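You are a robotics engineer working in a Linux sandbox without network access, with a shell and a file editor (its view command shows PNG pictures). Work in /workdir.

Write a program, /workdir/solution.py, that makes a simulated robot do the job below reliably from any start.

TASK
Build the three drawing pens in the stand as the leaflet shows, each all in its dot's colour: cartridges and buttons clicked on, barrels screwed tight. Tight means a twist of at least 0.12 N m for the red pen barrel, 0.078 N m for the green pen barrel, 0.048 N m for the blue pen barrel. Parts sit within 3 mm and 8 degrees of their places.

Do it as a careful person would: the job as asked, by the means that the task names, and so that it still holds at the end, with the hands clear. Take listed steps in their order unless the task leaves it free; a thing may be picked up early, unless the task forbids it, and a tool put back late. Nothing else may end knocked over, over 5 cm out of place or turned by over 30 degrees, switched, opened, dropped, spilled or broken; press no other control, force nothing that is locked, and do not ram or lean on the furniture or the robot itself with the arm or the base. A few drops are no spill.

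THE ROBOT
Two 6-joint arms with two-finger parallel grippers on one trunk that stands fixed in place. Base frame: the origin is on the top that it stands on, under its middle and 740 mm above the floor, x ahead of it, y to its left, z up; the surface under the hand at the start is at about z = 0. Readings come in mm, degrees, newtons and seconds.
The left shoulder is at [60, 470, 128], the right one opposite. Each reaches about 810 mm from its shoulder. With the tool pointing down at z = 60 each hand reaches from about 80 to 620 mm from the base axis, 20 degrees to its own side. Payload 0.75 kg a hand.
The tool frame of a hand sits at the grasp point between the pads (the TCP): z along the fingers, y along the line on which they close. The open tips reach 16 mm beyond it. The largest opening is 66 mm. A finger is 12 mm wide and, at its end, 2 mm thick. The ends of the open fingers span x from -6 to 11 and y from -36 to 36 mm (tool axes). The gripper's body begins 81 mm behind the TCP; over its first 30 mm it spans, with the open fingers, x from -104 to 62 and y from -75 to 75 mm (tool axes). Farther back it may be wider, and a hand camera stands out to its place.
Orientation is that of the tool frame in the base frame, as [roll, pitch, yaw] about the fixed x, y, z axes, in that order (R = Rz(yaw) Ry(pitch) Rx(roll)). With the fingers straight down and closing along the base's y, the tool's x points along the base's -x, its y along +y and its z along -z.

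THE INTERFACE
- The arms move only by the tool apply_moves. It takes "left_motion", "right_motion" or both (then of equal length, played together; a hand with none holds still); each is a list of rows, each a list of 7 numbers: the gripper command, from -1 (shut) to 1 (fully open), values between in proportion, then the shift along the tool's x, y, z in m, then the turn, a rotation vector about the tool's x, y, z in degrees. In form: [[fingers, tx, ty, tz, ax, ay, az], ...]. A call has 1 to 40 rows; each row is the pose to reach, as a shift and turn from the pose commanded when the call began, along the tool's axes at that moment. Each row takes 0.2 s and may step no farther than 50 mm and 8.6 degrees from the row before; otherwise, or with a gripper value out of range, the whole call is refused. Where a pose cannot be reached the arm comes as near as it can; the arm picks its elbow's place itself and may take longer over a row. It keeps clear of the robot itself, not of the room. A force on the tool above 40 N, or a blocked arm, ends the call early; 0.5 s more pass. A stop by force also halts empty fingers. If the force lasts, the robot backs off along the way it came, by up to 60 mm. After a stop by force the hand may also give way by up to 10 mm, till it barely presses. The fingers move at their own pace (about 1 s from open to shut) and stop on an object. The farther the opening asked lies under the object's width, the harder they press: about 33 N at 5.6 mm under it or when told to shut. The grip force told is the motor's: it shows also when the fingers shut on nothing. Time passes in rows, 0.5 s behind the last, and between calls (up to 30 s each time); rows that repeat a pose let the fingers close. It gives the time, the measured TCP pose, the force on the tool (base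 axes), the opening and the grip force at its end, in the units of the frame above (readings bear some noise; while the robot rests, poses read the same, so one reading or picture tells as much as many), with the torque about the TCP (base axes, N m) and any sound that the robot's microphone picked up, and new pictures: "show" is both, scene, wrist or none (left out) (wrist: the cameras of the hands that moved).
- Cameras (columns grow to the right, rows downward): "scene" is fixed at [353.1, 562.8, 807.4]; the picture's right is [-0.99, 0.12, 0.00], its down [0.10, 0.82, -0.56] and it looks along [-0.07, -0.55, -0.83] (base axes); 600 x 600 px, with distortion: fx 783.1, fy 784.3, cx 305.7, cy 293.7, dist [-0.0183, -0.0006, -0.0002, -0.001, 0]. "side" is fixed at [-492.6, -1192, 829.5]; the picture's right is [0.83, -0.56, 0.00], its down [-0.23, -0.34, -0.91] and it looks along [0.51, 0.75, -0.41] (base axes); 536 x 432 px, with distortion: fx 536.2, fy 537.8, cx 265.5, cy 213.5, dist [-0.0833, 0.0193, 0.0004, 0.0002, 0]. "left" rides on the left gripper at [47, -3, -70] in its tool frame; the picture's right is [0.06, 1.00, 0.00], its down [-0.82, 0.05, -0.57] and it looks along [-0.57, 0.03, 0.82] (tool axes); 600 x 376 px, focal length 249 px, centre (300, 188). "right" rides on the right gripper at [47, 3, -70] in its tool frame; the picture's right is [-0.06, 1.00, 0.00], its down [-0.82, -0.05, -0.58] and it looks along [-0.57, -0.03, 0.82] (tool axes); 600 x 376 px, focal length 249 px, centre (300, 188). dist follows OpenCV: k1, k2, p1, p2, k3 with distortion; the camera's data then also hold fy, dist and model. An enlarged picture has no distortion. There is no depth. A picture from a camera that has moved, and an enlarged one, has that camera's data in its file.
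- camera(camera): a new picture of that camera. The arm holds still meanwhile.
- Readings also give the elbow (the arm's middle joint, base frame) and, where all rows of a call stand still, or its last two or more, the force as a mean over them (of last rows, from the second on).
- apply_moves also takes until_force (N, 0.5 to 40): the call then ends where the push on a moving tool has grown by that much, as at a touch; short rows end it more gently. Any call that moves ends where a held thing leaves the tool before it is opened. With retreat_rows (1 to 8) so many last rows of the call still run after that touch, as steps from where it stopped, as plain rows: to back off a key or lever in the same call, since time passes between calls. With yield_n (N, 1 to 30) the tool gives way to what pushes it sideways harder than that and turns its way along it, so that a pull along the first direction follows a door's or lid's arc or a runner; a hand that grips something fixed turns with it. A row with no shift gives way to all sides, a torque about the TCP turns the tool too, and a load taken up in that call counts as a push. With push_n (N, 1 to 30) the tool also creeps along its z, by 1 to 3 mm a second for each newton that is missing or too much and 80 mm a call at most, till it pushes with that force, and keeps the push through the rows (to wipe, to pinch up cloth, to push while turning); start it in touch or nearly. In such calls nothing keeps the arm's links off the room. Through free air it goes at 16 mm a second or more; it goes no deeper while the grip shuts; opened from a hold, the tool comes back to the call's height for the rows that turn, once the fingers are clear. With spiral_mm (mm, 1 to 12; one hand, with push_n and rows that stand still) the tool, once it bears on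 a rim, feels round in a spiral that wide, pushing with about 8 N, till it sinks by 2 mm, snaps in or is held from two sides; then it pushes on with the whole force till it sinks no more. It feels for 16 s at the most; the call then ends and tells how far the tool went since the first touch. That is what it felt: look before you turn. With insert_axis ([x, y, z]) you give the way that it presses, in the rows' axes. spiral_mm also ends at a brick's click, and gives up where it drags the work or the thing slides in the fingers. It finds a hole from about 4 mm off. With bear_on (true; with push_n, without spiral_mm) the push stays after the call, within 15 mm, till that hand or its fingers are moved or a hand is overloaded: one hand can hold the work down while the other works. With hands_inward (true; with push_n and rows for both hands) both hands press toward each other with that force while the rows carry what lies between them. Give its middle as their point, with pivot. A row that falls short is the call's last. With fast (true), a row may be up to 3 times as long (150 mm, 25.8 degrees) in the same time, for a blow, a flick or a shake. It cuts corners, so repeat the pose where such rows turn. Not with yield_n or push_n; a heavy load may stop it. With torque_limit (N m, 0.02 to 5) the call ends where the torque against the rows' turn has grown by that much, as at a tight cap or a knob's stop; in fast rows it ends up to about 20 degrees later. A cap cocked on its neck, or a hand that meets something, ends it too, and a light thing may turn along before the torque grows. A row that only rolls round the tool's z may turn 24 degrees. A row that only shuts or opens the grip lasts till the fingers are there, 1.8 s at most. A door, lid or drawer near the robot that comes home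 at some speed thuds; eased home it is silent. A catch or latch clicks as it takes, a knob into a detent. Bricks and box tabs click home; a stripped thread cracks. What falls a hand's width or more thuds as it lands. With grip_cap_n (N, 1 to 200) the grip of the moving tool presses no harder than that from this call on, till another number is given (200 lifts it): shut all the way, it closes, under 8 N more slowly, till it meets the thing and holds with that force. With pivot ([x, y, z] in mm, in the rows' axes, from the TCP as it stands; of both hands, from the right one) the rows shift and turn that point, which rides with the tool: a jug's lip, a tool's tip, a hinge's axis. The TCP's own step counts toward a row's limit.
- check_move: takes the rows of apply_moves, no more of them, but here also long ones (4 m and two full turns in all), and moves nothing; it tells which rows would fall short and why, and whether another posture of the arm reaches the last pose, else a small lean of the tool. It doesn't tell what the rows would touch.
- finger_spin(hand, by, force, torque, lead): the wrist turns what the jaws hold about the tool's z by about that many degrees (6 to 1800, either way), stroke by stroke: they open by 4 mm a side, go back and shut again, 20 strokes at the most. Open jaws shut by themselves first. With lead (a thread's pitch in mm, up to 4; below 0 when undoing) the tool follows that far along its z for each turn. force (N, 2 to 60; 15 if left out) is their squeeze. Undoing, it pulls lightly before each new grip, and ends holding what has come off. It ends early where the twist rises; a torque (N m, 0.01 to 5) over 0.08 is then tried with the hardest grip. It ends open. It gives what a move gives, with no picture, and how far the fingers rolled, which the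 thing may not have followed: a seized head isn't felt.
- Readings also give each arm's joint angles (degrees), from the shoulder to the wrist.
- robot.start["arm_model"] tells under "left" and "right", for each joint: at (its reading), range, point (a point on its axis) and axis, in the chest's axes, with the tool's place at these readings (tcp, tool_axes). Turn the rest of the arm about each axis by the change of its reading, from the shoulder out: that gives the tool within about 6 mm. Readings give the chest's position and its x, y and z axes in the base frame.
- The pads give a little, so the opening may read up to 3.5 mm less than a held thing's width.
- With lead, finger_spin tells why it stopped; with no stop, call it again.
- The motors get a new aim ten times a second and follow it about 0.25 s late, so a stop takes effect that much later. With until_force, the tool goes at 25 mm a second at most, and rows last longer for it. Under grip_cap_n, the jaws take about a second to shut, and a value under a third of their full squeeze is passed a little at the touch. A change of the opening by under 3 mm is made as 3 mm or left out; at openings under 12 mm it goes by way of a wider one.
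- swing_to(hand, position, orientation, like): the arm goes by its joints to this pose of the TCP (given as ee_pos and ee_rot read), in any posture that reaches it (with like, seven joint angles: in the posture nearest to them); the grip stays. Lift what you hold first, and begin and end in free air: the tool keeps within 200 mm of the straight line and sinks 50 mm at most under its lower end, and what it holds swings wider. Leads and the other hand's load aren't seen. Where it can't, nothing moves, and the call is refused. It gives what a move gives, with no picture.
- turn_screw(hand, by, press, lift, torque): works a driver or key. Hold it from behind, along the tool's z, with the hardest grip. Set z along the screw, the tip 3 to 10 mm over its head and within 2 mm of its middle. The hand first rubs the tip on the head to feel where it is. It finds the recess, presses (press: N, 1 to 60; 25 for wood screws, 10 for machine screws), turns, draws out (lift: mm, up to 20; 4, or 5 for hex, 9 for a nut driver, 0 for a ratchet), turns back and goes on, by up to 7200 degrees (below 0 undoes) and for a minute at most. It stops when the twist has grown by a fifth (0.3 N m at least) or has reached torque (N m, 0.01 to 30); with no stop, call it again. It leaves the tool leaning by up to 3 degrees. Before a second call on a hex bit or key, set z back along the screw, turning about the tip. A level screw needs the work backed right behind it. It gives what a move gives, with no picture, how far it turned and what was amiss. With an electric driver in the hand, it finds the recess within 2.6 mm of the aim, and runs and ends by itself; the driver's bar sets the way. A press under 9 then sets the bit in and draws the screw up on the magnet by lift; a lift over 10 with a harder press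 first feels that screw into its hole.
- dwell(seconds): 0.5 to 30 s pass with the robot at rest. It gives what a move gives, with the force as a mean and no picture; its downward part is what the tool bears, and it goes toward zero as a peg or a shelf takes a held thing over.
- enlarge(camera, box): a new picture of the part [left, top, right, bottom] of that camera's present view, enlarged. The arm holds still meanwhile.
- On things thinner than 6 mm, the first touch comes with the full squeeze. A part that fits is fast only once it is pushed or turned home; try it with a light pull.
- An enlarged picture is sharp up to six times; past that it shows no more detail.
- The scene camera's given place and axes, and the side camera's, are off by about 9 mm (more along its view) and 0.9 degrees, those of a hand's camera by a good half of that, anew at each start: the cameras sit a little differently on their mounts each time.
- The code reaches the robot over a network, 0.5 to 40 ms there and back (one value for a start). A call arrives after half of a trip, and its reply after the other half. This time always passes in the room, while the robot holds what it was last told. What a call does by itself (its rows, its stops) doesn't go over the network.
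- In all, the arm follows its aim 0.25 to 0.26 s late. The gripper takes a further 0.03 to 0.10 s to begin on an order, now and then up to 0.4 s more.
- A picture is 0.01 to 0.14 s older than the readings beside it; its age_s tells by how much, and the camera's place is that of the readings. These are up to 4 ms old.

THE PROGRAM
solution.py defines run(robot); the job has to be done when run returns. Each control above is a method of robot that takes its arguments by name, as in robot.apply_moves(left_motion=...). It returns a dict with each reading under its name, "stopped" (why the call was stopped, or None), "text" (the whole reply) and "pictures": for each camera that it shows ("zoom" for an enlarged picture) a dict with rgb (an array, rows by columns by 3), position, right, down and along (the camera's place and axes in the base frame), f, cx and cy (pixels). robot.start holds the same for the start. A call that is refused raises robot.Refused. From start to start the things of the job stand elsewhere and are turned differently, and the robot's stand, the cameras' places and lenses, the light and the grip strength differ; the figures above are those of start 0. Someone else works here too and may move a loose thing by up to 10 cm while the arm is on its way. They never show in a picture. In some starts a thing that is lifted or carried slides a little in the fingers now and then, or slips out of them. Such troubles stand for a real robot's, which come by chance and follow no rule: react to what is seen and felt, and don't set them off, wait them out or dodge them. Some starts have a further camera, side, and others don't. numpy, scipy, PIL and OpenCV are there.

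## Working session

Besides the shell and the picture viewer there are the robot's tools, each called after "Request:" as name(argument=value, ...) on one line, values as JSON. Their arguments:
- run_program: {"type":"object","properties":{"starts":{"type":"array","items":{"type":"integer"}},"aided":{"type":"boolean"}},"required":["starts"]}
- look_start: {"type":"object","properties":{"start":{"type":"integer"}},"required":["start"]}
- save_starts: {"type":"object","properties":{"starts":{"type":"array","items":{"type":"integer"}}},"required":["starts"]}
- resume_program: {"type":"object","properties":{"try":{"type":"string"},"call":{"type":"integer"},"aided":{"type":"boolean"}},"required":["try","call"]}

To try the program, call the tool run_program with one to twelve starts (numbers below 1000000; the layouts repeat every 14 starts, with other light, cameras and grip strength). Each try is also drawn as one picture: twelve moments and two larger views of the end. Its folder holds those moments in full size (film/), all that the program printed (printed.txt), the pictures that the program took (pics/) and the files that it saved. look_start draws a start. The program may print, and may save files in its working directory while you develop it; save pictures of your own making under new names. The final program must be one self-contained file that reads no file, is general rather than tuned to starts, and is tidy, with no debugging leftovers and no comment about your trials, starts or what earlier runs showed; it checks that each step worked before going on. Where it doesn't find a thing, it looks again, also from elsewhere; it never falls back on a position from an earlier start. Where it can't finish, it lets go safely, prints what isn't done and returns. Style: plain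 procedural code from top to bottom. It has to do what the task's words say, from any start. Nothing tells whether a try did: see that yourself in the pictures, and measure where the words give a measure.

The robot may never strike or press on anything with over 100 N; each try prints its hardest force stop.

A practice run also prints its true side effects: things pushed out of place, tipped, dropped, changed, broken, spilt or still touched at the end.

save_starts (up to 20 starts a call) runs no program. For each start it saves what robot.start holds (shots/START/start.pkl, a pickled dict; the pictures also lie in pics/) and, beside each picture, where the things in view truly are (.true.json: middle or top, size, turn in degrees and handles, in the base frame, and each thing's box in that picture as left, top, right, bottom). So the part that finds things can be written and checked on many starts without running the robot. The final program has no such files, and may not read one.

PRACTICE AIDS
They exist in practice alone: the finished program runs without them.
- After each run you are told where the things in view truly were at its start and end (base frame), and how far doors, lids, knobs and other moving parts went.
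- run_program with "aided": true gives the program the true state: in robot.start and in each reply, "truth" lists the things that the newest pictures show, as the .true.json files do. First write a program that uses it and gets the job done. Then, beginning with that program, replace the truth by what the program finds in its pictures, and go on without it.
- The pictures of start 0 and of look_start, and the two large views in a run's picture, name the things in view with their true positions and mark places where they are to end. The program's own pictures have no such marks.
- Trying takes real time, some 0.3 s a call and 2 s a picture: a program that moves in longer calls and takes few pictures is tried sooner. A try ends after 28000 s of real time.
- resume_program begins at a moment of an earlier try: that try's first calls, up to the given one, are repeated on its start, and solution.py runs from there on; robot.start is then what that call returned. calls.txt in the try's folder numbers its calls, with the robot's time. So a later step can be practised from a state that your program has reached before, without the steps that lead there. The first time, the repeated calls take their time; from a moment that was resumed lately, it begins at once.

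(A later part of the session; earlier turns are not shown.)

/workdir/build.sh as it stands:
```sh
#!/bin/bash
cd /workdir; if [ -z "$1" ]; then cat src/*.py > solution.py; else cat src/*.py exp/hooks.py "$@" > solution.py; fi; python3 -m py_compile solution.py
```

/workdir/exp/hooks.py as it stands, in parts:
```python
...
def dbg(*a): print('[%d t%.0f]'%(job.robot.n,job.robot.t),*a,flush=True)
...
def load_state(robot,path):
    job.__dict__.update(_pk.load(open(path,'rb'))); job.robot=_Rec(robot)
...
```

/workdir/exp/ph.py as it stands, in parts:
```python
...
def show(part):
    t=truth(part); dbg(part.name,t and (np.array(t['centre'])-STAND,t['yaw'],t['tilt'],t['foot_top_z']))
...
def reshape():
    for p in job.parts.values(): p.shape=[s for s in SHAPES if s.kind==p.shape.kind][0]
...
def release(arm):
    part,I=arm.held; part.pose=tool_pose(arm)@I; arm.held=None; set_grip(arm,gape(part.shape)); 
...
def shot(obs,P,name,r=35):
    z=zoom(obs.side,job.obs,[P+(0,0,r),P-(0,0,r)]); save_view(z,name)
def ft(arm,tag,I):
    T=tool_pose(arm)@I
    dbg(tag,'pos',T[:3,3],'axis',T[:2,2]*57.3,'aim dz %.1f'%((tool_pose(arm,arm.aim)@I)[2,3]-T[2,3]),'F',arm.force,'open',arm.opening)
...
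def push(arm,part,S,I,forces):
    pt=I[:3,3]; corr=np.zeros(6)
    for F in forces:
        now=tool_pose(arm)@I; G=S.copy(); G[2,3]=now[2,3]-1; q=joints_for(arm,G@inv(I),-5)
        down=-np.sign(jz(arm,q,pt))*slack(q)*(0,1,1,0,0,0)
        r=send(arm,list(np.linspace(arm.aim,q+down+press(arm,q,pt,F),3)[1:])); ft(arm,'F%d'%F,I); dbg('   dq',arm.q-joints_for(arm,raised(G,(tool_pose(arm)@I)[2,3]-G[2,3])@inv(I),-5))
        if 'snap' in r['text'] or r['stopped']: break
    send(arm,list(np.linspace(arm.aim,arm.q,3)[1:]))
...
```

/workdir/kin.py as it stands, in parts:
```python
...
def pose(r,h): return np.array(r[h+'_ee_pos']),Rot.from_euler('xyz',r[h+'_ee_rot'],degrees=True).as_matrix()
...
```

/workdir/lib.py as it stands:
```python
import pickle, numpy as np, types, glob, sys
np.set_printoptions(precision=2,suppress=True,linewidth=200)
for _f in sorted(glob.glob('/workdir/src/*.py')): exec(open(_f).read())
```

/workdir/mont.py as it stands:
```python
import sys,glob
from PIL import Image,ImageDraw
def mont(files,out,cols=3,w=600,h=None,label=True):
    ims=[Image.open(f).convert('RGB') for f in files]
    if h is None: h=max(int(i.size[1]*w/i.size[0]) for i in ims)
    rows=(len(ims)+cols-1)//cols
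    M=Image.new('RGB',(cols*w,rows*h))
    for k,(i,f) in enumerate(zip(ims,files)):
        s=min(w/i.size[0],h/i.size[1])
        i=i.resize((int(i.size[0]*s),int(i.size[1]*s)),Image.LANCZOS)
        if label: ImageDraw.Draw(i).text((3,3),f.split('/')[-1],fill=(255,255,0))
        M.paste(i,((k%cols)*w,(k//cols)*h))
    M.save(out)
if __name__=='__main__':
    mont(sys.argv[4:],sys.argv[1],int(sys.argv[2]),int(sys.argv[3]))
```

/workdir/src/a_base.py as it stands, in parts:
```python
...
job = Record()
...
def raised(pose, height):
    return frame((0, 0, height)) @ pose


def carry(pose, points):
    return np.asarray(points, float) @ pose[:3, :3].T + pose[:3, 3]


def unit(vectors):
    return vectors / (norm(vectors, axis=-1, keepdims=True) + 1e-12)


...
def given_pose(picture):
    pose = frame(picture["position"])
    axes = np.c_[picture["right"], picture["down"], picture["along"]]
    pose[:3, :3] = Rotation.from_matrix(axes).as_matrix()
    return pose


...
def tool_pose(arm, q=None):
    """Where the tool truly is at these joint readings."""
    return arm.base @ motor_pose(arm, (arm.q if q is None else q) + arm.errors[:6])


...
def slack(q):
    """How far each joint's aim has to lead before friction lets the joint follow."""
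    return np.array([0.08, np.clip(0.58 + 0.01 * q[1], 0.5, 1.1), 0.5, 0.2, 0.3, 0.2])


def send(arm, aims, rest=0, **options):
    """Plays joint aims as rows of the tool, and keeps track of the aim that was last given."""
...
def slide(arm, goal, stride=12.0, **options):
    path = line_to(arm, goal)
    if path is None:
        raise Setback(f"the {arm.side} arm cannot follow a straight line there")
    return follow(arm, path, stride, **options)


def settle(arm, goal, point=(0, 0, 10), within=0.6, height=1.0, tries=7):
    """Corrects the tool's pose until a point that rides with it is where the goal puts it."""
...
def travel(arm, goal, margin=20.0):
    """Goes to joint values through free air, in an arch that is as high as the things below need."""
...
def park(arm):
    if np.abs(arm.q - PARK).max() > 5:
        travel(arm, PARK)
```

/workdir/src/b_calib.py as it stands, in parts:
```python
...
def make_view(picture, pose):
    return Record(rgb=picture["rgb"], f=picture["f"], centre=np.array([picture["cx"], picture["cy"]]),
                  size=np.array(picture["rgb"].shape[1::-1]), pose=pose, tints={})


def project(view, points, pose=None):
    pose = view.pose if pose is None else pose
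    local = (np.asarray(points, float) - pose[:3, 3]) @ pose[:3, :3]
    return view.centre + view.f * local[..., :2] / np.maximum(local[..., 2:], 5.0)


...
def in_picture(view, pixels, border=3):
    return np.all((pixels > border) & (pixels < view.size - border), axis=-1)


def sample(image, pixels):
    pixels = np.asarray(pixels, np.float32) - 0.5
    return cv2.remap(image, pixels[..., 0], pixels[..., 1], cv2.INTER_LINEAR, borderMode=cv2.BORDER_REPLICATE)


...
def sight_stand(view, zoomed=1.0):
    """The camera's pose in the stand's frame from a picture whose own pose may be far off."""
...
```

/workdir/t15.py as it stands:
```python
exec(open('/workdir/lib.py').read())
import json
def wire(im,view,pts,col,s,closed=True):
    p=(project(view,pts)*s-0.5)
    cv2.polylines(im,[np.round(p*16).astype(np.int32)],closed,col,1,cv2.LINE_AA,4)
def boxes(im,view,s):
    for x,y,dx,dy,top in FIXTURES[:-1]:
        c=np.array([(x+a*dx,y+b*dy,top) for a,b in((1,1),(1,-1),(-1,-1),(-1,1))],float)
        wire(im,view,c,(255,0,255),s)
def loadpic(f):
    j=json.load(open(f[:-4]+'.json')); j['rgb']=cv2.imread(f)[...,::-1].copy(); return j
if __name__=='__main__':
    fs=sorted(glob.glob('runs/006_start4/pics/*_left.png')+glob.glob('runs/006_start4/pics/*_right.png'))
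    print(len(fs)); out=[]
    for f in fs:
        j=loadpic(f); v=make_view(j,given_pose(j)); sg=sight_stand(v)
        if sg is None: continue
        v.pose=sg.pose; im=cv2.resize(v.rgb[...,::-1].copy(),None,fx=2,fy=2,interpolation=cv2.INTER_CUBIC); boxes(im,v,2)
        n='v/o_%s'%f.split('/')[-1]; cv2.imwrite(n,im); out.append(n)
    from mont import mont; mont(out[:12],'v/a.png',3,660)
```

View /workdir/v/a.png

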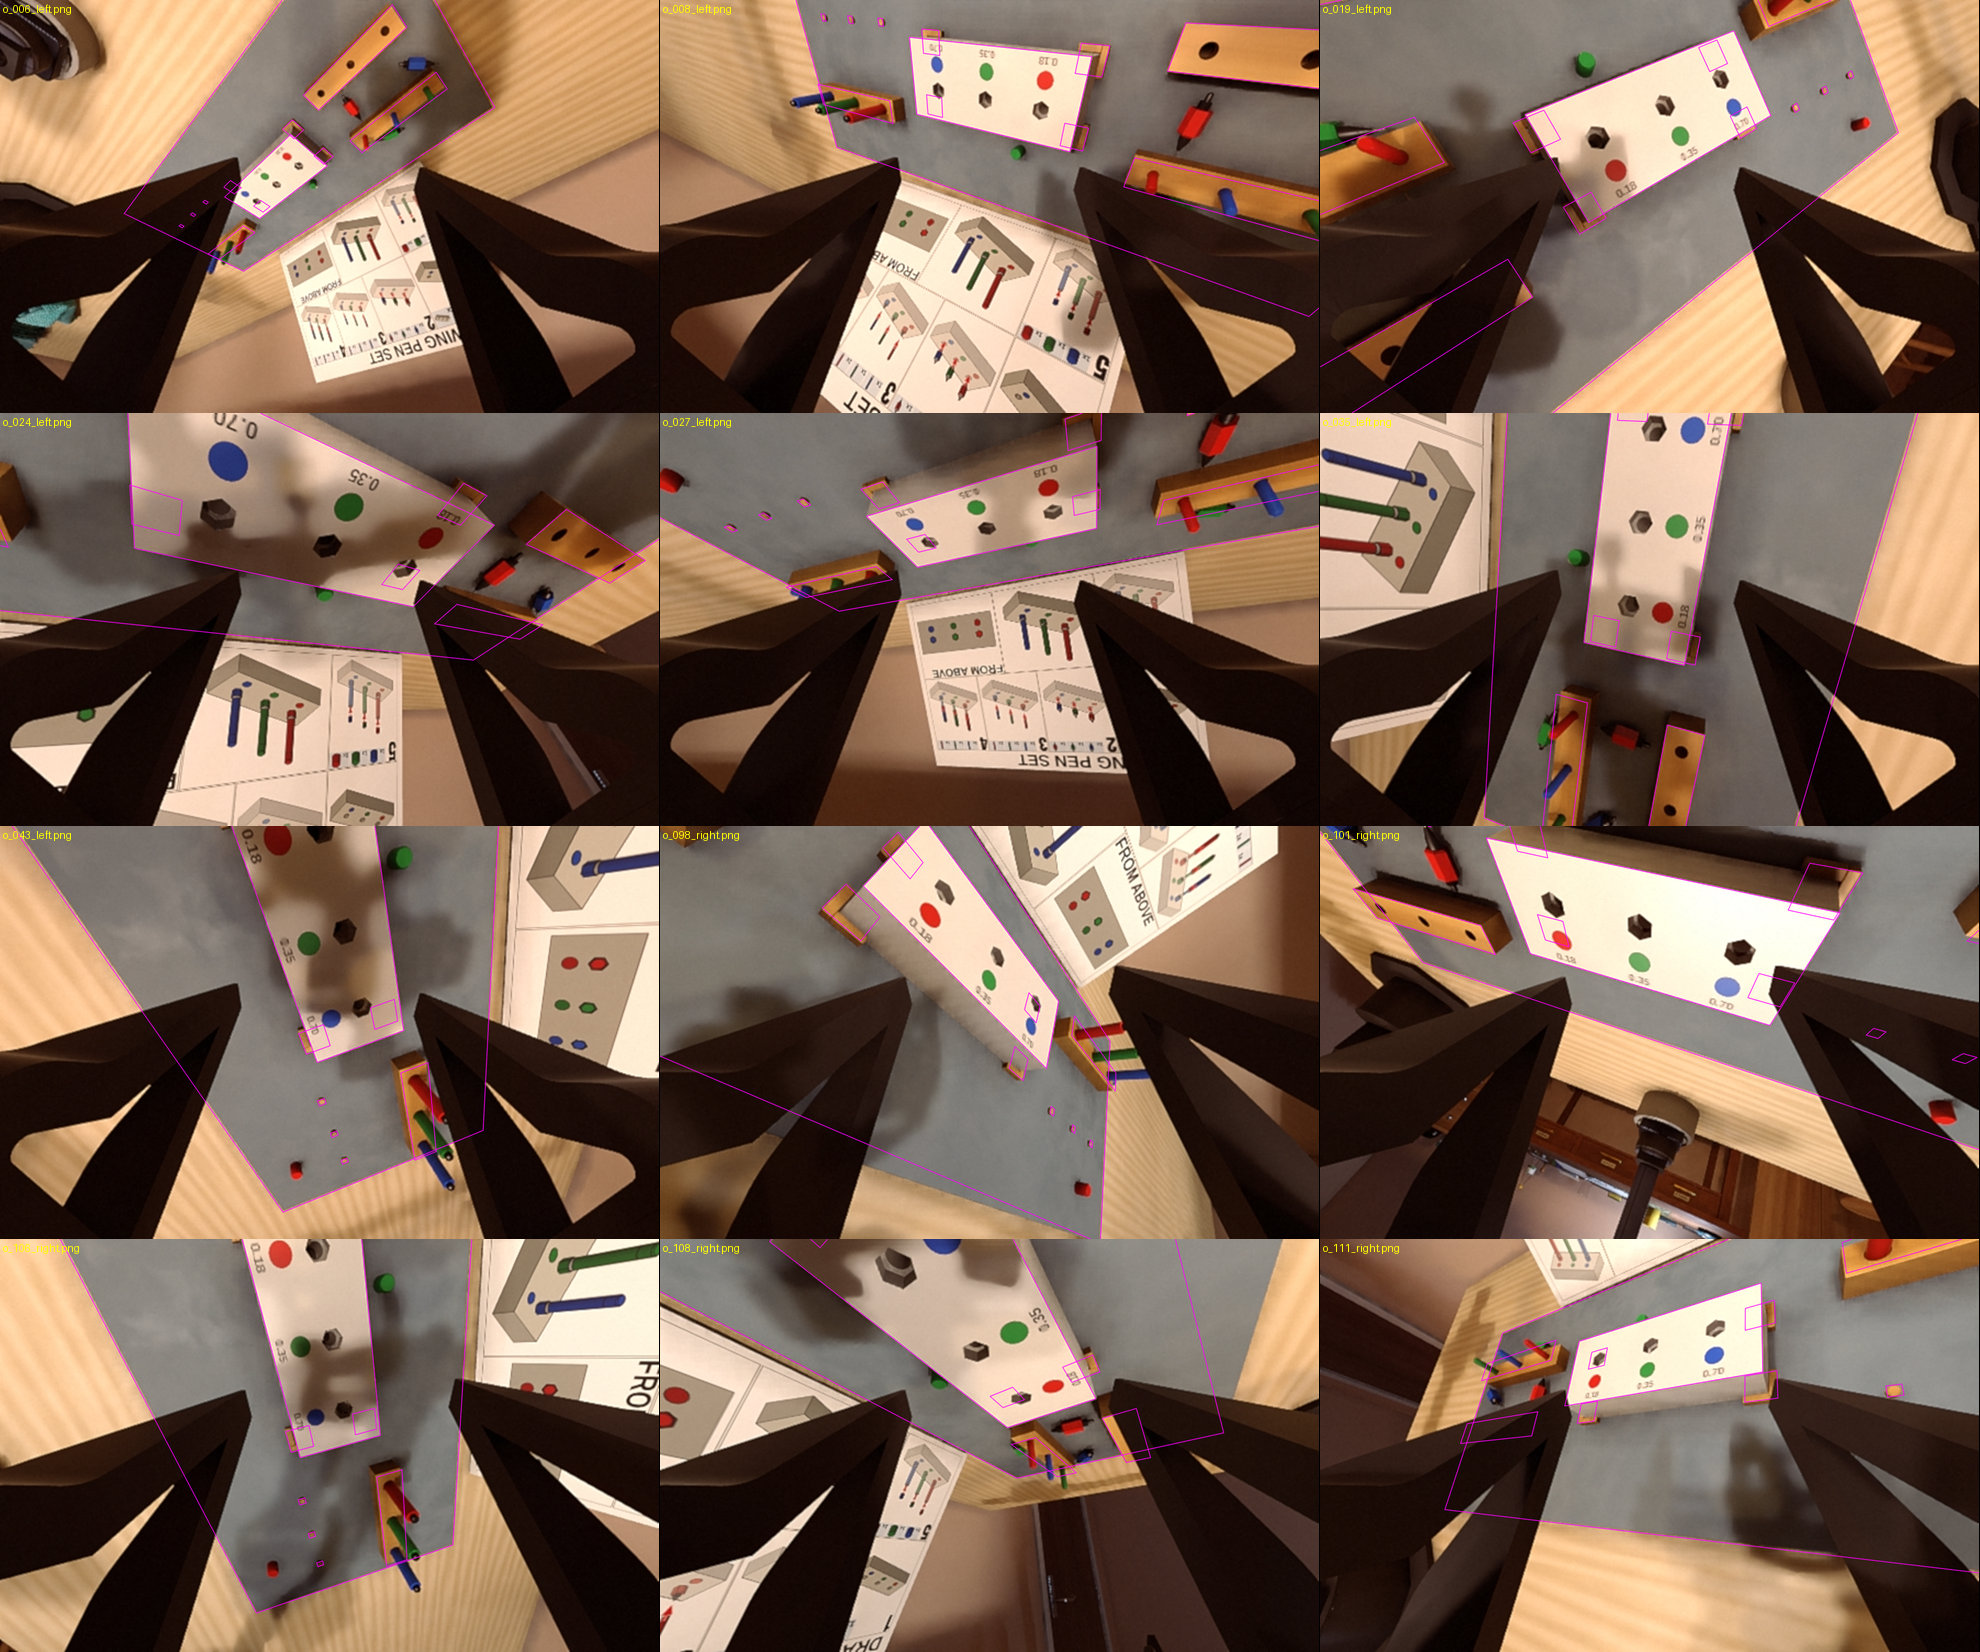

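```bash
cd /workdir && cat > t16.py <<'EOF'
exec(open('/workdir/t15.py').read().split("if __name__")[0])
def views(run):
    out=[]
    for f in sorted(glob.glob(run+'/pics/*_left.png')+glob.glob(run+'/pics/*_right.png')):
        j=loadpic(f); v=make_view(j,given_pose(j)); sg=sight_stand(v)
        if sg is not None: v.pose=sg.pose; out.append(v)
    return out
def ortho(vs,x0,x1,y0,y1,z,s=3):
    X,Y=np.meshgrid(np.arange(x0,x1,1/s)+.5/s,np.arange(y0,y1,1/s)+.5/s,indexing='ij'); P=np.stack([X,Y,np.full_like(X,z)],-1)
    acc=0;w=0
    for v in vs:
        px=project(v,P); im=sample(v.rgb,px).astype(np.float32); d=P-v.pose[:3,3]
        ok=in_picture(v,px)&(px[...,1]<150)&((d@v.pose[:3,2])>30)
        wt=ok*(200/norm(d,axis=-1))**4; acc=acc+im*wt[...,None]; w=w+wt
    return (acc/(w[...,None]+1e-9)).astype(np.uint8)
if __name__=='__main__':
    vs=views('runs/006_start4')+views('runs/006_start11')+views('runs/007_start2'); print(len(vs)); pickle.dump(vs,open('vs.pkl','wb'))
    rows=[]
    for z in (28,30,32,34,38):
        a=np.hstack([ortho(vs,25,75,135,315,z),ortho(vs,25,75,-315,-135,z),ortho(vs,-75,-25,135,315,z)]); a=np.ascontiguousarray(a)
        for k in range(3): cv2.rectangle(a,(k*540+45,30),(k*540+495,120),(255,0,255),1)
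        cv2.putText(a,str(z),(3,15),0,.5,(255,255,0)); rows.append(a)
    cv2.imwrite('v/a.png',np.vstack(rows)[...,::-1])
EOF
python3 t16.py; python3 - <<'EOF'
import json,glob
for s in range(14):
    T={t['name']:t for f in glob.glob(f'/workdir/shots/{s}/pics/*.true.json') for t in json.load(open(f))['things']}
    t=T['drawing pen set leaflet']; print(s,t['centre'],t['size'],t['yaw'],T['pen stand']['centre'],T['pen stand']['yaw'],[ (k,T[k]['centre'],T[k]['size']) for k in T if not any(w in k for w in('nib','cartr','barrel','button','leaflet','stand','board'))])
print(T['pen parts board'])
EOF
```

```text
46
0 [610.0, 40.0, 133.0] [420.0, 193.0, 265.0] -90.0 [345.0, 40.0, 30.0] -90.0 []Traceback (most recent call last):
  File "<stdin>", line 4, in <module>
KeyError: 'drawing pen set leaflet'
```

View /workdir/v/a.png

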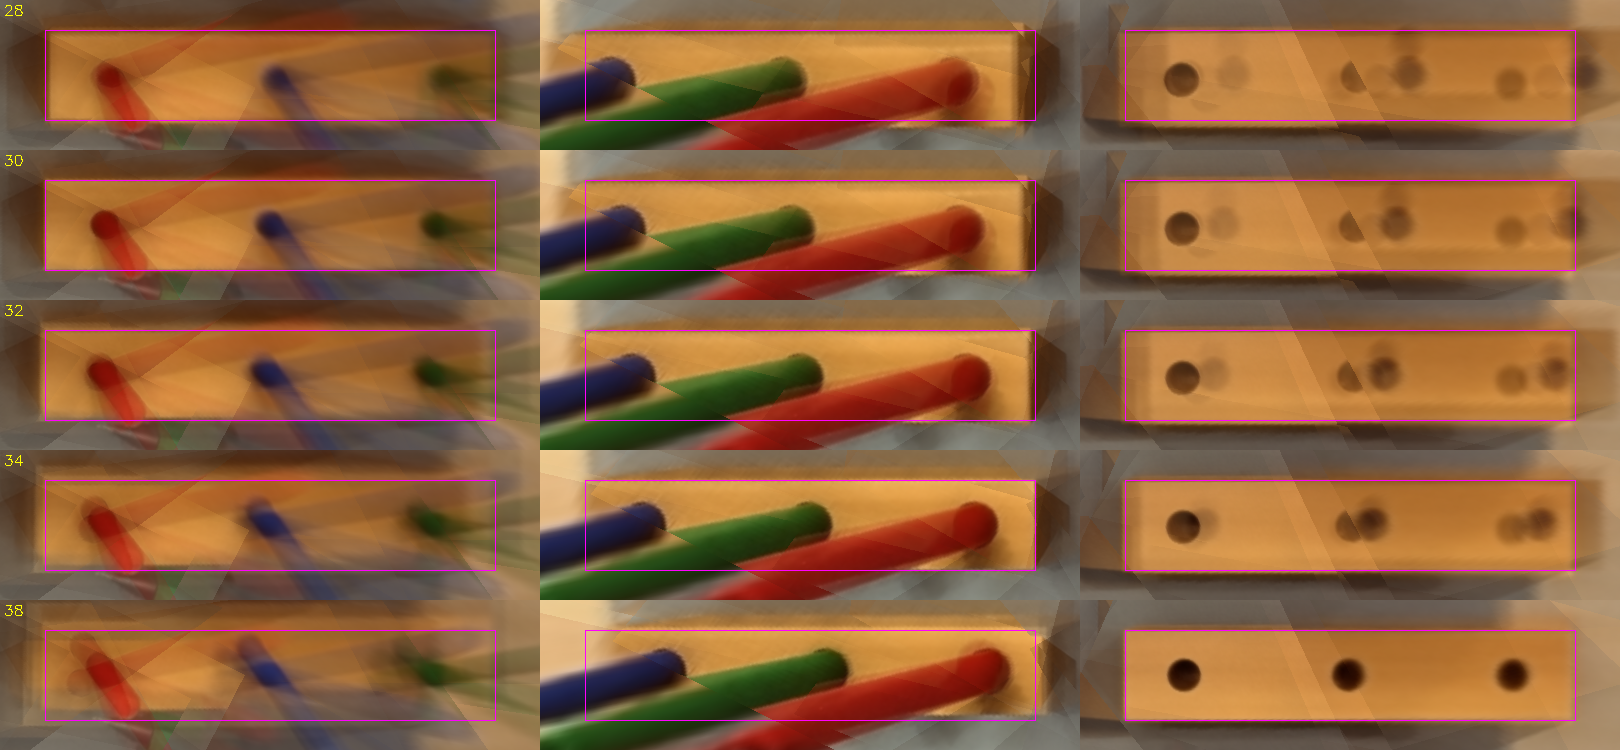

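```bash
cd /workdir && python3 - <<'EOF'
import json,glob
for s in range(14):
    T={t['name']:t for f in glob.glob(f'/workdir/shots/{s}/pics/*.true.json') for t in json.load(open(f))['things']}
    t=T.get('drawing pen set leaflet'); b=T.get('pen stand') or T.get('pen parts board')
    print(s,t and (t['centre'],t['size'],t['yaw']),b and (b['centre'],b['yaw']),[ (k,T[k]['centre'],T[k]['size']) for k in T if not any(w in k for w in('nib','cartr','barrel','button','leaflet','stand','board'))])
EOF
cat > t17.py <<'EOF'
exec(open('/workdir/t16.py').read().split("if __name__=='__main__':\n    vs=")[0])
vs=views('runs/006_start0'); out=[]
for i,v in enumerate(vs):
    im=cv2.resize(v.rgb[...,::-1].copy(),None,fx=1.5,fy=1.5,interpolation=cv2.INTER_CUBIC); n=0
    for tilt,col in ((20,(255,0,255)),(27,(0,255,0))):
        h=265; c=np.array([(168.5,-210,0),(168.5,210,0),(168.5+h*np.tan(np.radians(tilt)),210,h),(168.5+h*np.tan(np.radians(tilt)),-210,h)])
        if ((c-v.pose[:3,3])@v.pose[:3,2]>30).all(): wire(im,v,c,col,1.5); n=in_picture(v,project(v,c)).sum()
    if n>=2: cv2.imwrite('v/o%d.png'%i,im); out.append('v/o%d.png'%i)
from mont import mont; mont(out[:4],'v/a.png',2,800)
EOF
python3 t17.py
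```

```text
0 ([610.0, 40.0, 133.0], [420.0, 193.0, 265.0], -90.0) ([345.0, 40.0, 30.0], -90.0) []
1 None None []
2 None None []
3 None None []
4 None ([345.0, 40.0, 30.0], -90.0) []
5 None None []
6 None ([345.0, 40.0, 30.0], -90.0) []
7 None None []
8 None None []
9 None None []
10 None ([345.0, 40.0, 30.0], -90.0) []
11 ([610.0, 40.0, 133.0], [420.0, 193.0, 265.0], -90.0) ([345.0, 40.0, 30.0], -90.0) []
12 None None []
13 None ([295.0, 40.0, 30.0], -90.0) []
```

View /workdir/v/a.png

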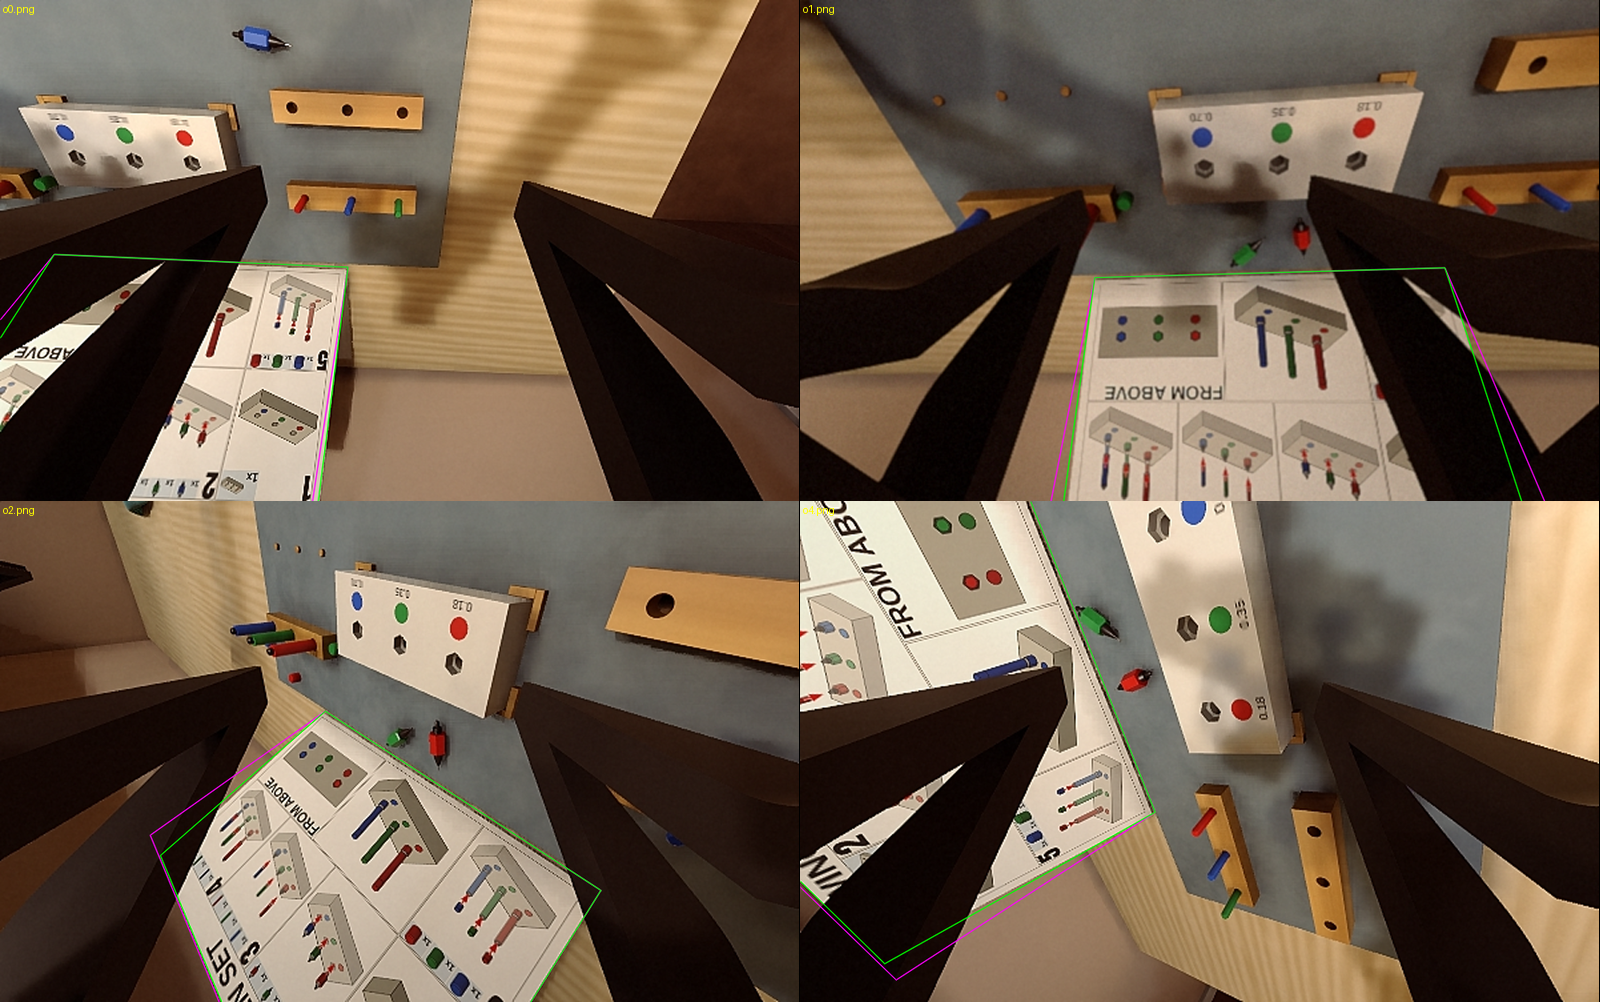

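```bash
cd /workdir && cat > t18.py <<'EOF'
exec(open('/workdir/lib.py').read())
def side(f,z0,z1,c=(8,60),s=14):
    v=pickle.load(open(f,'rb')); d=np.r_[c,0]-v.pose[:3,3]; e=unit(np.array([-d[1],d[0],0]))
    U,Z=np.meshgrid(np.arange(-12,12,1/s)+.5/s,np.arange(z1,z0,-1/s)-.5/s); P=np.r_[c,0]+U[...,None]*e+Z[...,None]*np.array([0,0,1])
    im=np.ascontiguousarray((255*(sample(v.rgb,project(v,P))/255)**0.7).astype(np.uint8)[...,::-1])
    for z in range(z0,z1):
        y=int((z1-z)*s); cv2.line(im,(0,y),(20 if z%5==0 else 8,y),(255,255,0),1); cv2.line(im,(12*s-3,y),(12*s+3,y),(255,255,0),1)
        if z%5==0: cv2.putText(im,str(z),(22,y+4),0,.4,(255,255,0))
    for u in range(-12,12):
        for yy in range(0,im.shape[0],70): cv2.line(im,((u+12)*s,yy),((u+12)*s,yy+(8 if u%5==0 else 4)),(0,255,255),1)
    d=np.r_[c,(z0+z1)/2]-v.pose[:3,3]; print(f,'elev',np.degrees(np.arcsin(-d[2]/norm(d))),norm(d))
    return im
ims=[side('runs/012_start9/s4.view',55,120),side('runs/013_start9/s3.view',50,115),side('runs/013_start9/s0.view',50,115),side('runs/021_start9/obs.view',105,170),side('runs/022_start9/s2.view',105,170)]
cv2.imwrite('v/a.png',np.hstack(ims))
EOF
python3 t18.py
```

```text
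runs/012_start9/s4.view elev 17.669425484614752 233.06472715954513
runs/013_start9/s3.view elev 23.80110456726451 206.54334839527536
runs/013_start9/s0.view elev 23.80110456726451 206.54334839527536
runs/021_start9/obs.view elev 15.116867214562669 160.1003299616564
runs/022_start9/s2.view elev 15.116867214562669 160.1003299616564
```

View /workdir/v/a.png

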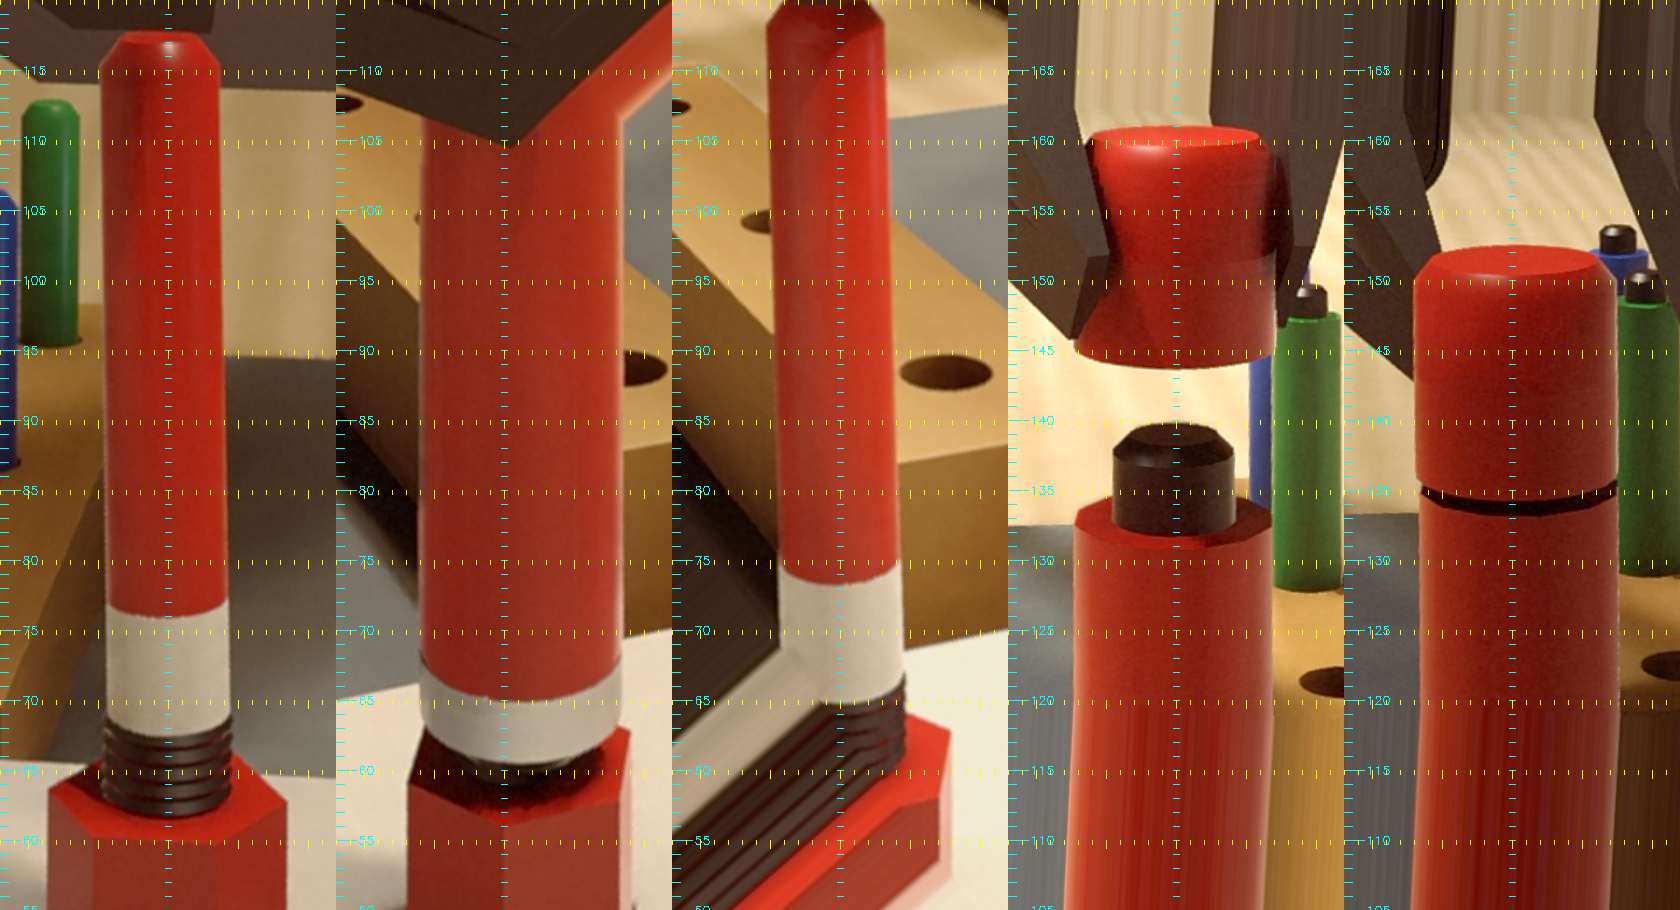

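```bash
cd /workdir
cat > exp/e8.py <<'EOF'
def jac(arm,pt):
    P=lambda q:carry(tool_pose(arm,q),pt)
    return np.array([(P(arm.q+0.01*e)-P(arm.q))/0.01 for e in np.eye(6)]).T
def run(robot):
    load_state(robot,'/workdir/runs/007_start9/state_cal.pkl'); job.parts={}
    L,R=job.arms; rng=np.random.default_rng(0); pt=np.array([3,0,12.]); E=np.eye(6)
    for arm,q0 in ((R,np.array([57.04,28,71.02,27.41,38.66,141.65])),(L,np.array([-50,24,62,0,92,-100.]))):
        travel(arm,q0); G=tool_pose(arm,q0); g=carry(G,pt)
        P=lambda:carry(tool_pose(arm),pt)
        for name,cols,k in (('slide',None,0),('145',[0,3,4],1),('45',[3,4],1),('45 .6',[3,4],.6),('13',[0,2],.8)):
            res=[];n=[]
            for trial in range(10):
                slide(arm,raised(G,20)); slide(arm,raised(G,5)); c=0
                if cols is None:
                    n0=job.robot.n; settle(arm,raised(G,5),pt,within=0.5,height=2.5,tries=8); c=job.robot.n-n0; slide(arm,raised(G,-1))
                else:
                    for c in range(9):
                        J=jac(arm,pt); p=P(); land=p+J[:,1]*(g[2]-p[2])/J[2,1]; e=(g-land)[:2]
                        if norm(e)<0.5 or c==8: break
                        A=(J-np.outer(J[:,1],J[2]/J[2,1]))[:2,cols]; w=np.array([0.4 if j==0 and len(cols)==3 else 1 for j in cols])
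                        d=np.zeros(6); d[cols]=w*(np.linalg.pinv(A*w)@e)
                        lead=np.where(np.abs(d)*norm(J,axis=0)>0.15,np.sign(d)*slack(arm.q)*k,0)
                        send(arm,[arm.q+d+lead+E[1]*0.3])
                    dz=(g[2]-1-P()[2])/J[2,1]; a=arm.q+E[1]*slack(arm.q)[1]; send(arm,[a+E[1]*dz/2,a+E[1]*dz])
                res.append(P()-g); n.append(c)
            res=np.array(res); dbg(arm.side,name,'err',norm(res[:,:2],axis=1),'mean',res.mean(0),'sd',res.std(0),'n',n)
        park(arm)
EOF
./build.sh exp/ph.py exp/e8.py
```

```text
(no output)
```

Request:
resume_program(try="runs/007_start9", call=50)

```text
start 9: the program ran to its end; ended at 772 s after 719 calls; force stops 0; side effects: none; picture: runs/025_start9/film.png
truly, at the start (base frame, mm): red nib unit middle [472.0, 93.0, 20.0], turned -20.0 degrees; green nib unit middle [410.0, 145.0, 20.0], turned -59.0 degrees; blue nib unit middle [256.0, 78.0, 20.0], turned 162.0 degrees; red ink cartridge middle [395.0, 210.0, 40.0], turned -90.0 degrees; red pen barrel middle [395.0, -130.0, 55.0], turned -90.0 degrees; red end button middle [385.0, -296.0, 20.0], turned 77.0 degrees; green ink cartridge middle [395.0, 320.0, 40.0], turned -90.0 degrees; green pen barrel middle [395.0, -185.0, 55.0], turned -90.0 degrees; green end button middle [284.0, -101.0, 20.0], turned 83.0 degrees; blue ink cartridge middle [395.0, 265.0, 40.0], turned -90.0 degrees; blue pen barrel middle [395.0, -240.0, 55.0], turned -90.0 degrees; blue end button middle [257.0, -228.0, 20.0], turned 161.0 degrees
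truly, at the end (base frame, mm): red nib unit middle [472.0, 93.0, 20.0], turned -20.0 degrees; green nib unit middle [410.0, 145.0, 20.0], turned -59.0 degrees; blue nib unit middle [256.0, 78.0, 20.0], turned 162.0 degrees; red ink cartridge middle [395.0, 210.0, 40.0], turned -90.0 degrees; red pen barrel middle [395.0, -130.0, 55.0], turned -90.0 degrees; red end button middle [385.0, -296.0, 20.0], turned 77.0 degrees; green ink cartridge middle [395.0, 320.0, 40.0], turned -90.0 degrees; green pen barrel middle [395.0, -185.0, 55.0], turned -90.0 degrees; green end button middle [284.0, -101.0, 20.0], turned 83.0 degrees; blue ink cartridge middle [395.0, 265.0, 40.0], turned -90.0 degrees; blue pen barrel middle [395.0, -240.0, 55.0], turned -90.0 degrees; blue end button middle [257.0, -228.0, 20.0], turned 161.0 degrees
[80 t246] right slide err [0.28 0.89 1.21 0.94 1.28 1.36 0.67 1.67 1.29 0.58] mean [-0.15  0.14 -2.07] sd [0.56 0.92 1.13] n [2, 5, 8, 2, 7, 8, 4, 1, 4, 8]
[149 t302] right 145 err [0.89 0.45 1.76 1.17 0.2  1.65 0.71 0.56 0.9  1.16] mean [ 0.47  0.06 -0.87] sd [0.51 0.79 1.11] n [0, 1, 8, 5, 0, 1, 0, 8, 8, 8]
[215 t355] right 45 err [1.09 0.62 2.15 0.62 0.75 0.62 0.67 1.08 1.23 1.17] mean [-0.15  0.25 -0.66] sd [0.87 0.61 2.41] n [5, 3, 8, 4, 1, 2, 1, 1, 5, 6]
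[284 t410] right 45 .6 err [2.18 0.23 1.27 0.79 0.61 1.18 1.26 1.21 1.39 0.81] mean [-0.19  0.45 -0.72] sd [0.7  0.85 1.82] n [2, 0, 7, 2, 2, 0, 2, 8, 8, 8]
[365 t474] right 13 err [3.28 1.27 0.19 0.46 0.23 1.12 1.28 0.33 1.03 1.31] mean [ 0.1   0.37 -1.3 ] sd [0.76 1.06 1.66] n [8, 2, 1, 8, 4, 8, 0, 7, 5, 8]
[432 t537] left slide err [0.33 0.82 0.63 1.64 0.81 0.62 0.43 1.68 0.49 0.95] mean [-0.06  0.18 -1.63] sd [0.59 0.72 1.24] n [2, 3, 8, 8, 2, 3, 3, 0, 4, 1]
[489 t584] left 145 err [0.8  1.14 0.39 0.44 1.08 0.4  0.21 0.08 0.35 0.38] mean [-0.06  0.23 -0.69] sd [0.41 0.4  1.6 ] n [0, 0, 2, 1, 8, 3, 3, 4, 1, 5]
[559 t640] left 45 err [0.53 1.03 1.11 0.72 1.11 0.28 0.29 0.44 0.92 0.31] mean [ 0.31  0.01 -0.76] sd [0.49 0.48 1.01] n [4, 1, 8, 3, 8, 3, 3, 3, 3, 4]
[646 t708] left 45 .6 err [0.61 0.36 1.53 0.97 1.01 0.42 0.35 1.04 0.87 0.53] mean [-0.19 -0.05 -0.2 ] sd [0.62 0.55 1.09] n [2, 8, 8, 1, 8, 3, 8, 8, 4, 7]
[717 t765] left 13 err [0.54 0.71 0.28 0.14 1.08 0.47 0.23 0.54 0.72 0.03] mean [-0.09  0.22  1.2 ] sd [0.31 0.4  1.16] n [7, 1, 1, 0, 8, 1, 8, 2, 5, 8]
```

```bash
cd /workdir
cat > exp/e9.py <<'EOF'
def jac(arm,pt):
    P=lambda q:carry(tool_pose(arm,q),pt)
    return np.array([(P(arm.q+0.01*e)-P(arm.q))/0.01 for e in np.eye(6)]).T
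def run(robot):
    load_state(robot,'/workdir/runs/021_start9/state_btn.pkl'); reshape()
    L,R=job.arms; arm=R; part,I=arm.held; S=job.S; Pz=S[:3,3]+(0,0,8); pt=I[:3,3]; E=np.eye(6); cols=[0,3,4]
    r=robot.camera(camera='left'); print([k for k in r]); r=robot.enlarge(camera='left',box=[100,50,300,175]); print([k for k in r],r['pictures']['zoom'].keys(),r['pictures']['zoom']['right'])
    P=lambda:carry(tool_pose(arm),pt)
    for off in ((0,2.5),(0,-2),(2,0),(-1.5,0),(0,0),(0,0)):
        g=S[:3,3]+(*off,6)
        J=jac(arm,pt); send(arm,[arm.q+E[1]*((g[2]+4-P()[2])/J[2,1]-slack(arm.q)[1])])
        for c in range(9):
            J=jac(arm,pt); p=P(); land=p+J[:,1]*(g[2]-p[2])/J[2,1]; e=(g-land)[:2]
            if norm(e)<0.5 or c==8: break
            A=(J-np.outer(J[:,1],J[2]/J[2,1]))[:2,cols]; w=np.array([0.4,1,1])
            d=np.zeros(6); d[cols]=w*(np.linalg.pinv(A*w)@e)
            lead=np.where(np.abs(d)*norm(J,axis=0)>0.15,np.sign(d)*slack(arm.q),0)
            send(arm,[arm.q+d+lead])
        ft(arm,'hover %s %d'%(off,c),I)
        dz=(g[2]-4-P()[2])/J[2,1]; a=arm.q+E[1]*slack(arm.q)[1]; send(arm,[a+E[1]*dz/2,a+E[1]*dz]); ft(arm,'   down',I)
    shot(L,Pz,'s0',14)
    push(arm,part,S,I,range(0,28,3)); show(part); shot(L,Pz,'s1',14)
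    release(arm); slide(arm,raised(tool_pose(arm),40)); show(part); shot(L,Pz,'s2',14)
EOF
./build.sh exp/ph.py exp/e9.py
```

```text
(no output)
```

Request:
resume_program(try="runs/021_start9", call=364, aided=true)

```text
start 9: the program ran to its end; ended at 583 s after 68 calls; force stops 0; side effects: none; picture: runs/026_start9/film.png
truly, at the start (base frame, mm): red nib unit middle [472.0, 93.0, 20.0], turned -20.0 degrees; green nib unit middle [410.0, 145.0, 20.0], turned -59.0 degrees; blue nib unit middle [256.0, 78.0, 20.0], turned 162.0 degrees; red ink cartridge middle [395.0, 210.0, 40.0], turned -90.0 degrees; red pen barrel middle [395.0, -130.0, 55.0], turned -90.0 degrees; red end button middle [385.0, -296.0, 20.0], turned 77.0 degrees; green ink cartridge middle [395.0, 320.0, 40.0], turned -90.0 degrees; green pen barrel middle [395.0, -185.0, 55.0], turned -90.0 degrees; green end button middle [284.0, -101.0, 20.0], turned 83.0 degrees; blue ink cartridge middle [395.0, 265.0, 40.0], turned -90.0 degrees; blue pen barrel middle [395.0, -240.0, 55.0], turned -90.0 degrees; blue end button middle [257.0, -228.0, 20.0], turned 161.0 degrees
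truly, at the end (base frame, mm): red nib unit middle [353.0, 100.0, 47.0], turned -150.0 degrees; green nib unit middle [410.0, 145.0, 20.0], turned -59.0 degrees; blue nib unit middle [256.0, 78.0, 20.0], turned 162.0 degrees; red pen barrel middle [353.0, 100.0, 100.0], turned 171.0 degrees; red end button middle [328.0, 220.0, 19.0], turned 30.0 degrees; green ink cartridge middle [395.0, 320.0, 40.0], turned -90.0 degrees; green pen barrel middle [395.0, -185.0, 55.0], turned -90.0 degrees; green end button middle [284.0, -101.0, 20.0], turned 83.0 degrees; blue ink cartridge middle [395.0, 265.0, 40.0], turned -90.0 degrees; blue pen barrel middle [395.0, -240.0, 55.0], turned -90.0 degrees; blue end button middle [257.0, -228.0, 20.0], turned 161.0 degrees; pen stand middle [345.0, 40.0, 30.0], turned -90.0 degrees; pen parts board middle [345.0, 40.0, 19.0], turned -90.0 degrees; drawing pen set leaflet middle [614.0, 9.0, 133.0], turned -89.0 degrees
F [ -5.9 -10.7   0. ] open 13.2
[21 t549]    down pos [  9.85  61.45 138.89] axis [-0.35  2.33] aim dz -13.9 F [ -5.7 -10.    5.8] open 13.2
[27 t554] hover (-1.5, 0) 5 pos [  6.05  59.98 139.71] axis [0.52 3.49] aim dz -1.3 F [ -9.5 -13.4  -2.6] open 13.2
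[28 t554]    down pos [  7.33  63.51 139.1 ] axis [0.59 2.97] aim dz -14.2 F [ -5.9 -10.7   5.1] open 13.2
[37 t561] hover (0, 0) 8 pos [  7.49  61.15 147.66] axis [1.27 4.49] aim dz -1.8 F [-7.  -9.1 -1.2] open 13.2
[38 t562]    down pos [  9.61  64.52 138.31] axis [1.65 4.72] aim dz -13.5 F [ -6.9 -11.5   3.2] open 13.2
[47 t569] hover (0, 0) 8 pos [  9.24  61.97 144.75] axis [1.95 7.52] aim dz -2.9 F [ -7.3 -11.7  -1.7] open 13.2
[48 t570]    down pos [ 10.64  65.23 138.49] axis [2.31 7.76] aim dz -14.0 F [ -6.2 -10.    3.9] open 13.2
[50 t571] F0 pos [  8.87  64.7  138.83] axis [ 0.01 -0.35] aim dz -15.0 F [6.3 9.1 9.4] open 13.2
[50 t571]    dq [ 0.13  0.83 -1.24  0.11  0.09  0.12]
[51 t572] F3 pos [  9.31  63.66 138.9 ] axis [ 0.01 -0.67] aim dz -21.3 F [ 5.9  8.3 11.7] open 13.2
[51 t572]    dq [ 0.09  0.49 -0.5   0.34 -0.65  0.13]
[52 t573] F6 pos [  8.9   62.63 138.66] axis [-0.04 -0.55] aim dz -27.5 F [ 5.6  7.3 14.2] open 13.2
[52 t573]    dq [ 0.03  0.34 -0.29  0.47 -0.52 -0.22]
[53 t574] F9 pos [  9.4   61.8  138.84] axis [-0.02 -0.45] aim dz -34.4 F [ 1.7  2.6 15.9] open 13.2
[53 t574]    dq [-0.06  0.29 -0.26  0.44 -0.38 -0.25]
[54 t574] F12 pos [  9.6   61.82 138.75] axis [-0.04 -0.54] aim dz -40.6 F [ 2.9  4.  20.8] open 13.2
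[54 t574]    dq [-0.09  0.27 -0.19  0.6  -0.5  -0.42]
[55 t575] F15 pos [  8.95  61.69 138.31] axis [ 0.35 -0.42] aim dz -46.7 F [-2.5 -2.3 20.8] open 13.2
[55 t575]    dq [-0.07  0.3  -0.32  0.52 -0.17  0.04]
[56 t576] F18 pos [  8.85  61.69 138.21] axis [ 0.35 -0.42] aim dz -53.4 F [-1.4 -2.1 23. ] open 13.2
[56 t576]    dq [-0.06  0.28 -0.3   0.52 -0.19  0.05]
[57 t577] F21 pos [  7.75  61.85 137.59] axis [ 0.32 -0.22] aim dz -59.3 F [ 0.3 -0.3 27.1] open 13.2
[57 t577]    dq [ 0.09  0.26 -0.36  0.1  -0.03  0.44]
[58 t578] F24 pos [  5.9   62.11 136.36] axis [ 0.5  -0.06] aim dz -65.0 F [-4.1 -4.5 27.9] open 13.3
[58 t578]    dq [ 0.25  0.22 -0.39 -0.1   0.19  0.81]
[59 t579] F27 pos [  5.49  60.26 129.83] axis [0.43 0.68] aim dz -65.9 F [-3.5 -5.5 27.4] open 13.2
[59 t579]    dq [ 0.27  0.12 -0.59 -1.01  1.02  1.35]
[61 t580] red button (array([  5.,  61., 144.]), 79.0, 30, [134.0, 154.0])
[65 t583] red button (array([-17., 180.,  19.]), 30.0, 90, [11.0, 28.0])
```

```bash
cd /workdir && head -12 runs/026_start9/printed.txt | cut -c1-900; python3 mont.py v/a.png 3 600 runs/026_start9/s0.png runs/026_start9/s1.png runs/026_start9/s2.png
```

```text
['stopped', 'text', 'taken', 'truth', 'pictures']
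['stopped', 'text', '3.00 times; it has an f, cx and cy of its own', 'truth', 'pictures'] dict_keys(['position', 'right', 'down', 'along', 'f', 'cx', 'cy', 'age_s', 'rgb']) [ 0.99  0.13 -0.07]
[2 t535] hover (0, 2.5) 1 pos [  7.9   62.01 147.41] axis [-0.22 -0.43] aim dz 0.5 F [-4.6 -9.4 -0.8] open 13.2
[3 t536]    down pos [  8.6   63.4  138.78] axis [0.18 0.11] aim dz -13.7 F [-7.2 -9.6  4.5] open 13.2
[12 t542] hover (0, -2) 8 pos [  6.94  58.33 139.42] axis [-0.15  2.31] aim dz -0.5 F [-6.5 -9.  -2.1] open 13.2
[13 t543]    down pos [  7.23  60.99 138.98] axis [-0.03  2.08] aim dz -13.9 F [-5.7 -9.2  4.5] open 13.2
[20 t548] hover (2, 0) 6 pos [  9.67  59.9  139.85] axis [-0.46  2.56] aim dz 0.9 F [ -5.9 -10.7   0. ] open 13.2
[21 t549]    down pos [  9.85  61.45 138.89] axis [-0.35  2.33] aim dz -13.9 F [ -5.7 -10.    5.8] open 13.2
[27 t554] hover (-1.5, 0) 5 pos [  6.05  59.98 139.71] axis [0.52 3.49] aim dz -1.3 F [ -9.5 -13.4  -2.6] open 13.2
[28 t554]    down pos [  7.33  63.51 139.1 ] axis [0.59 2.97] aim dz -14.2 F [ -5.9 -10.7   5.1] open 13.2
[37 t561] hover (0, 0) 8 pos [  7.49  61.15 147.66] axis [1.27 4.49] aim dz -1.8 F [-7.  -9.1 -1.2] open 13.2
[38 t562]    down pos [  9.61  64.52 138.31] axis [1.65 4.72] aim dz -13.5 F [ -6.9 -11.5   3.2] open 13.2
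```

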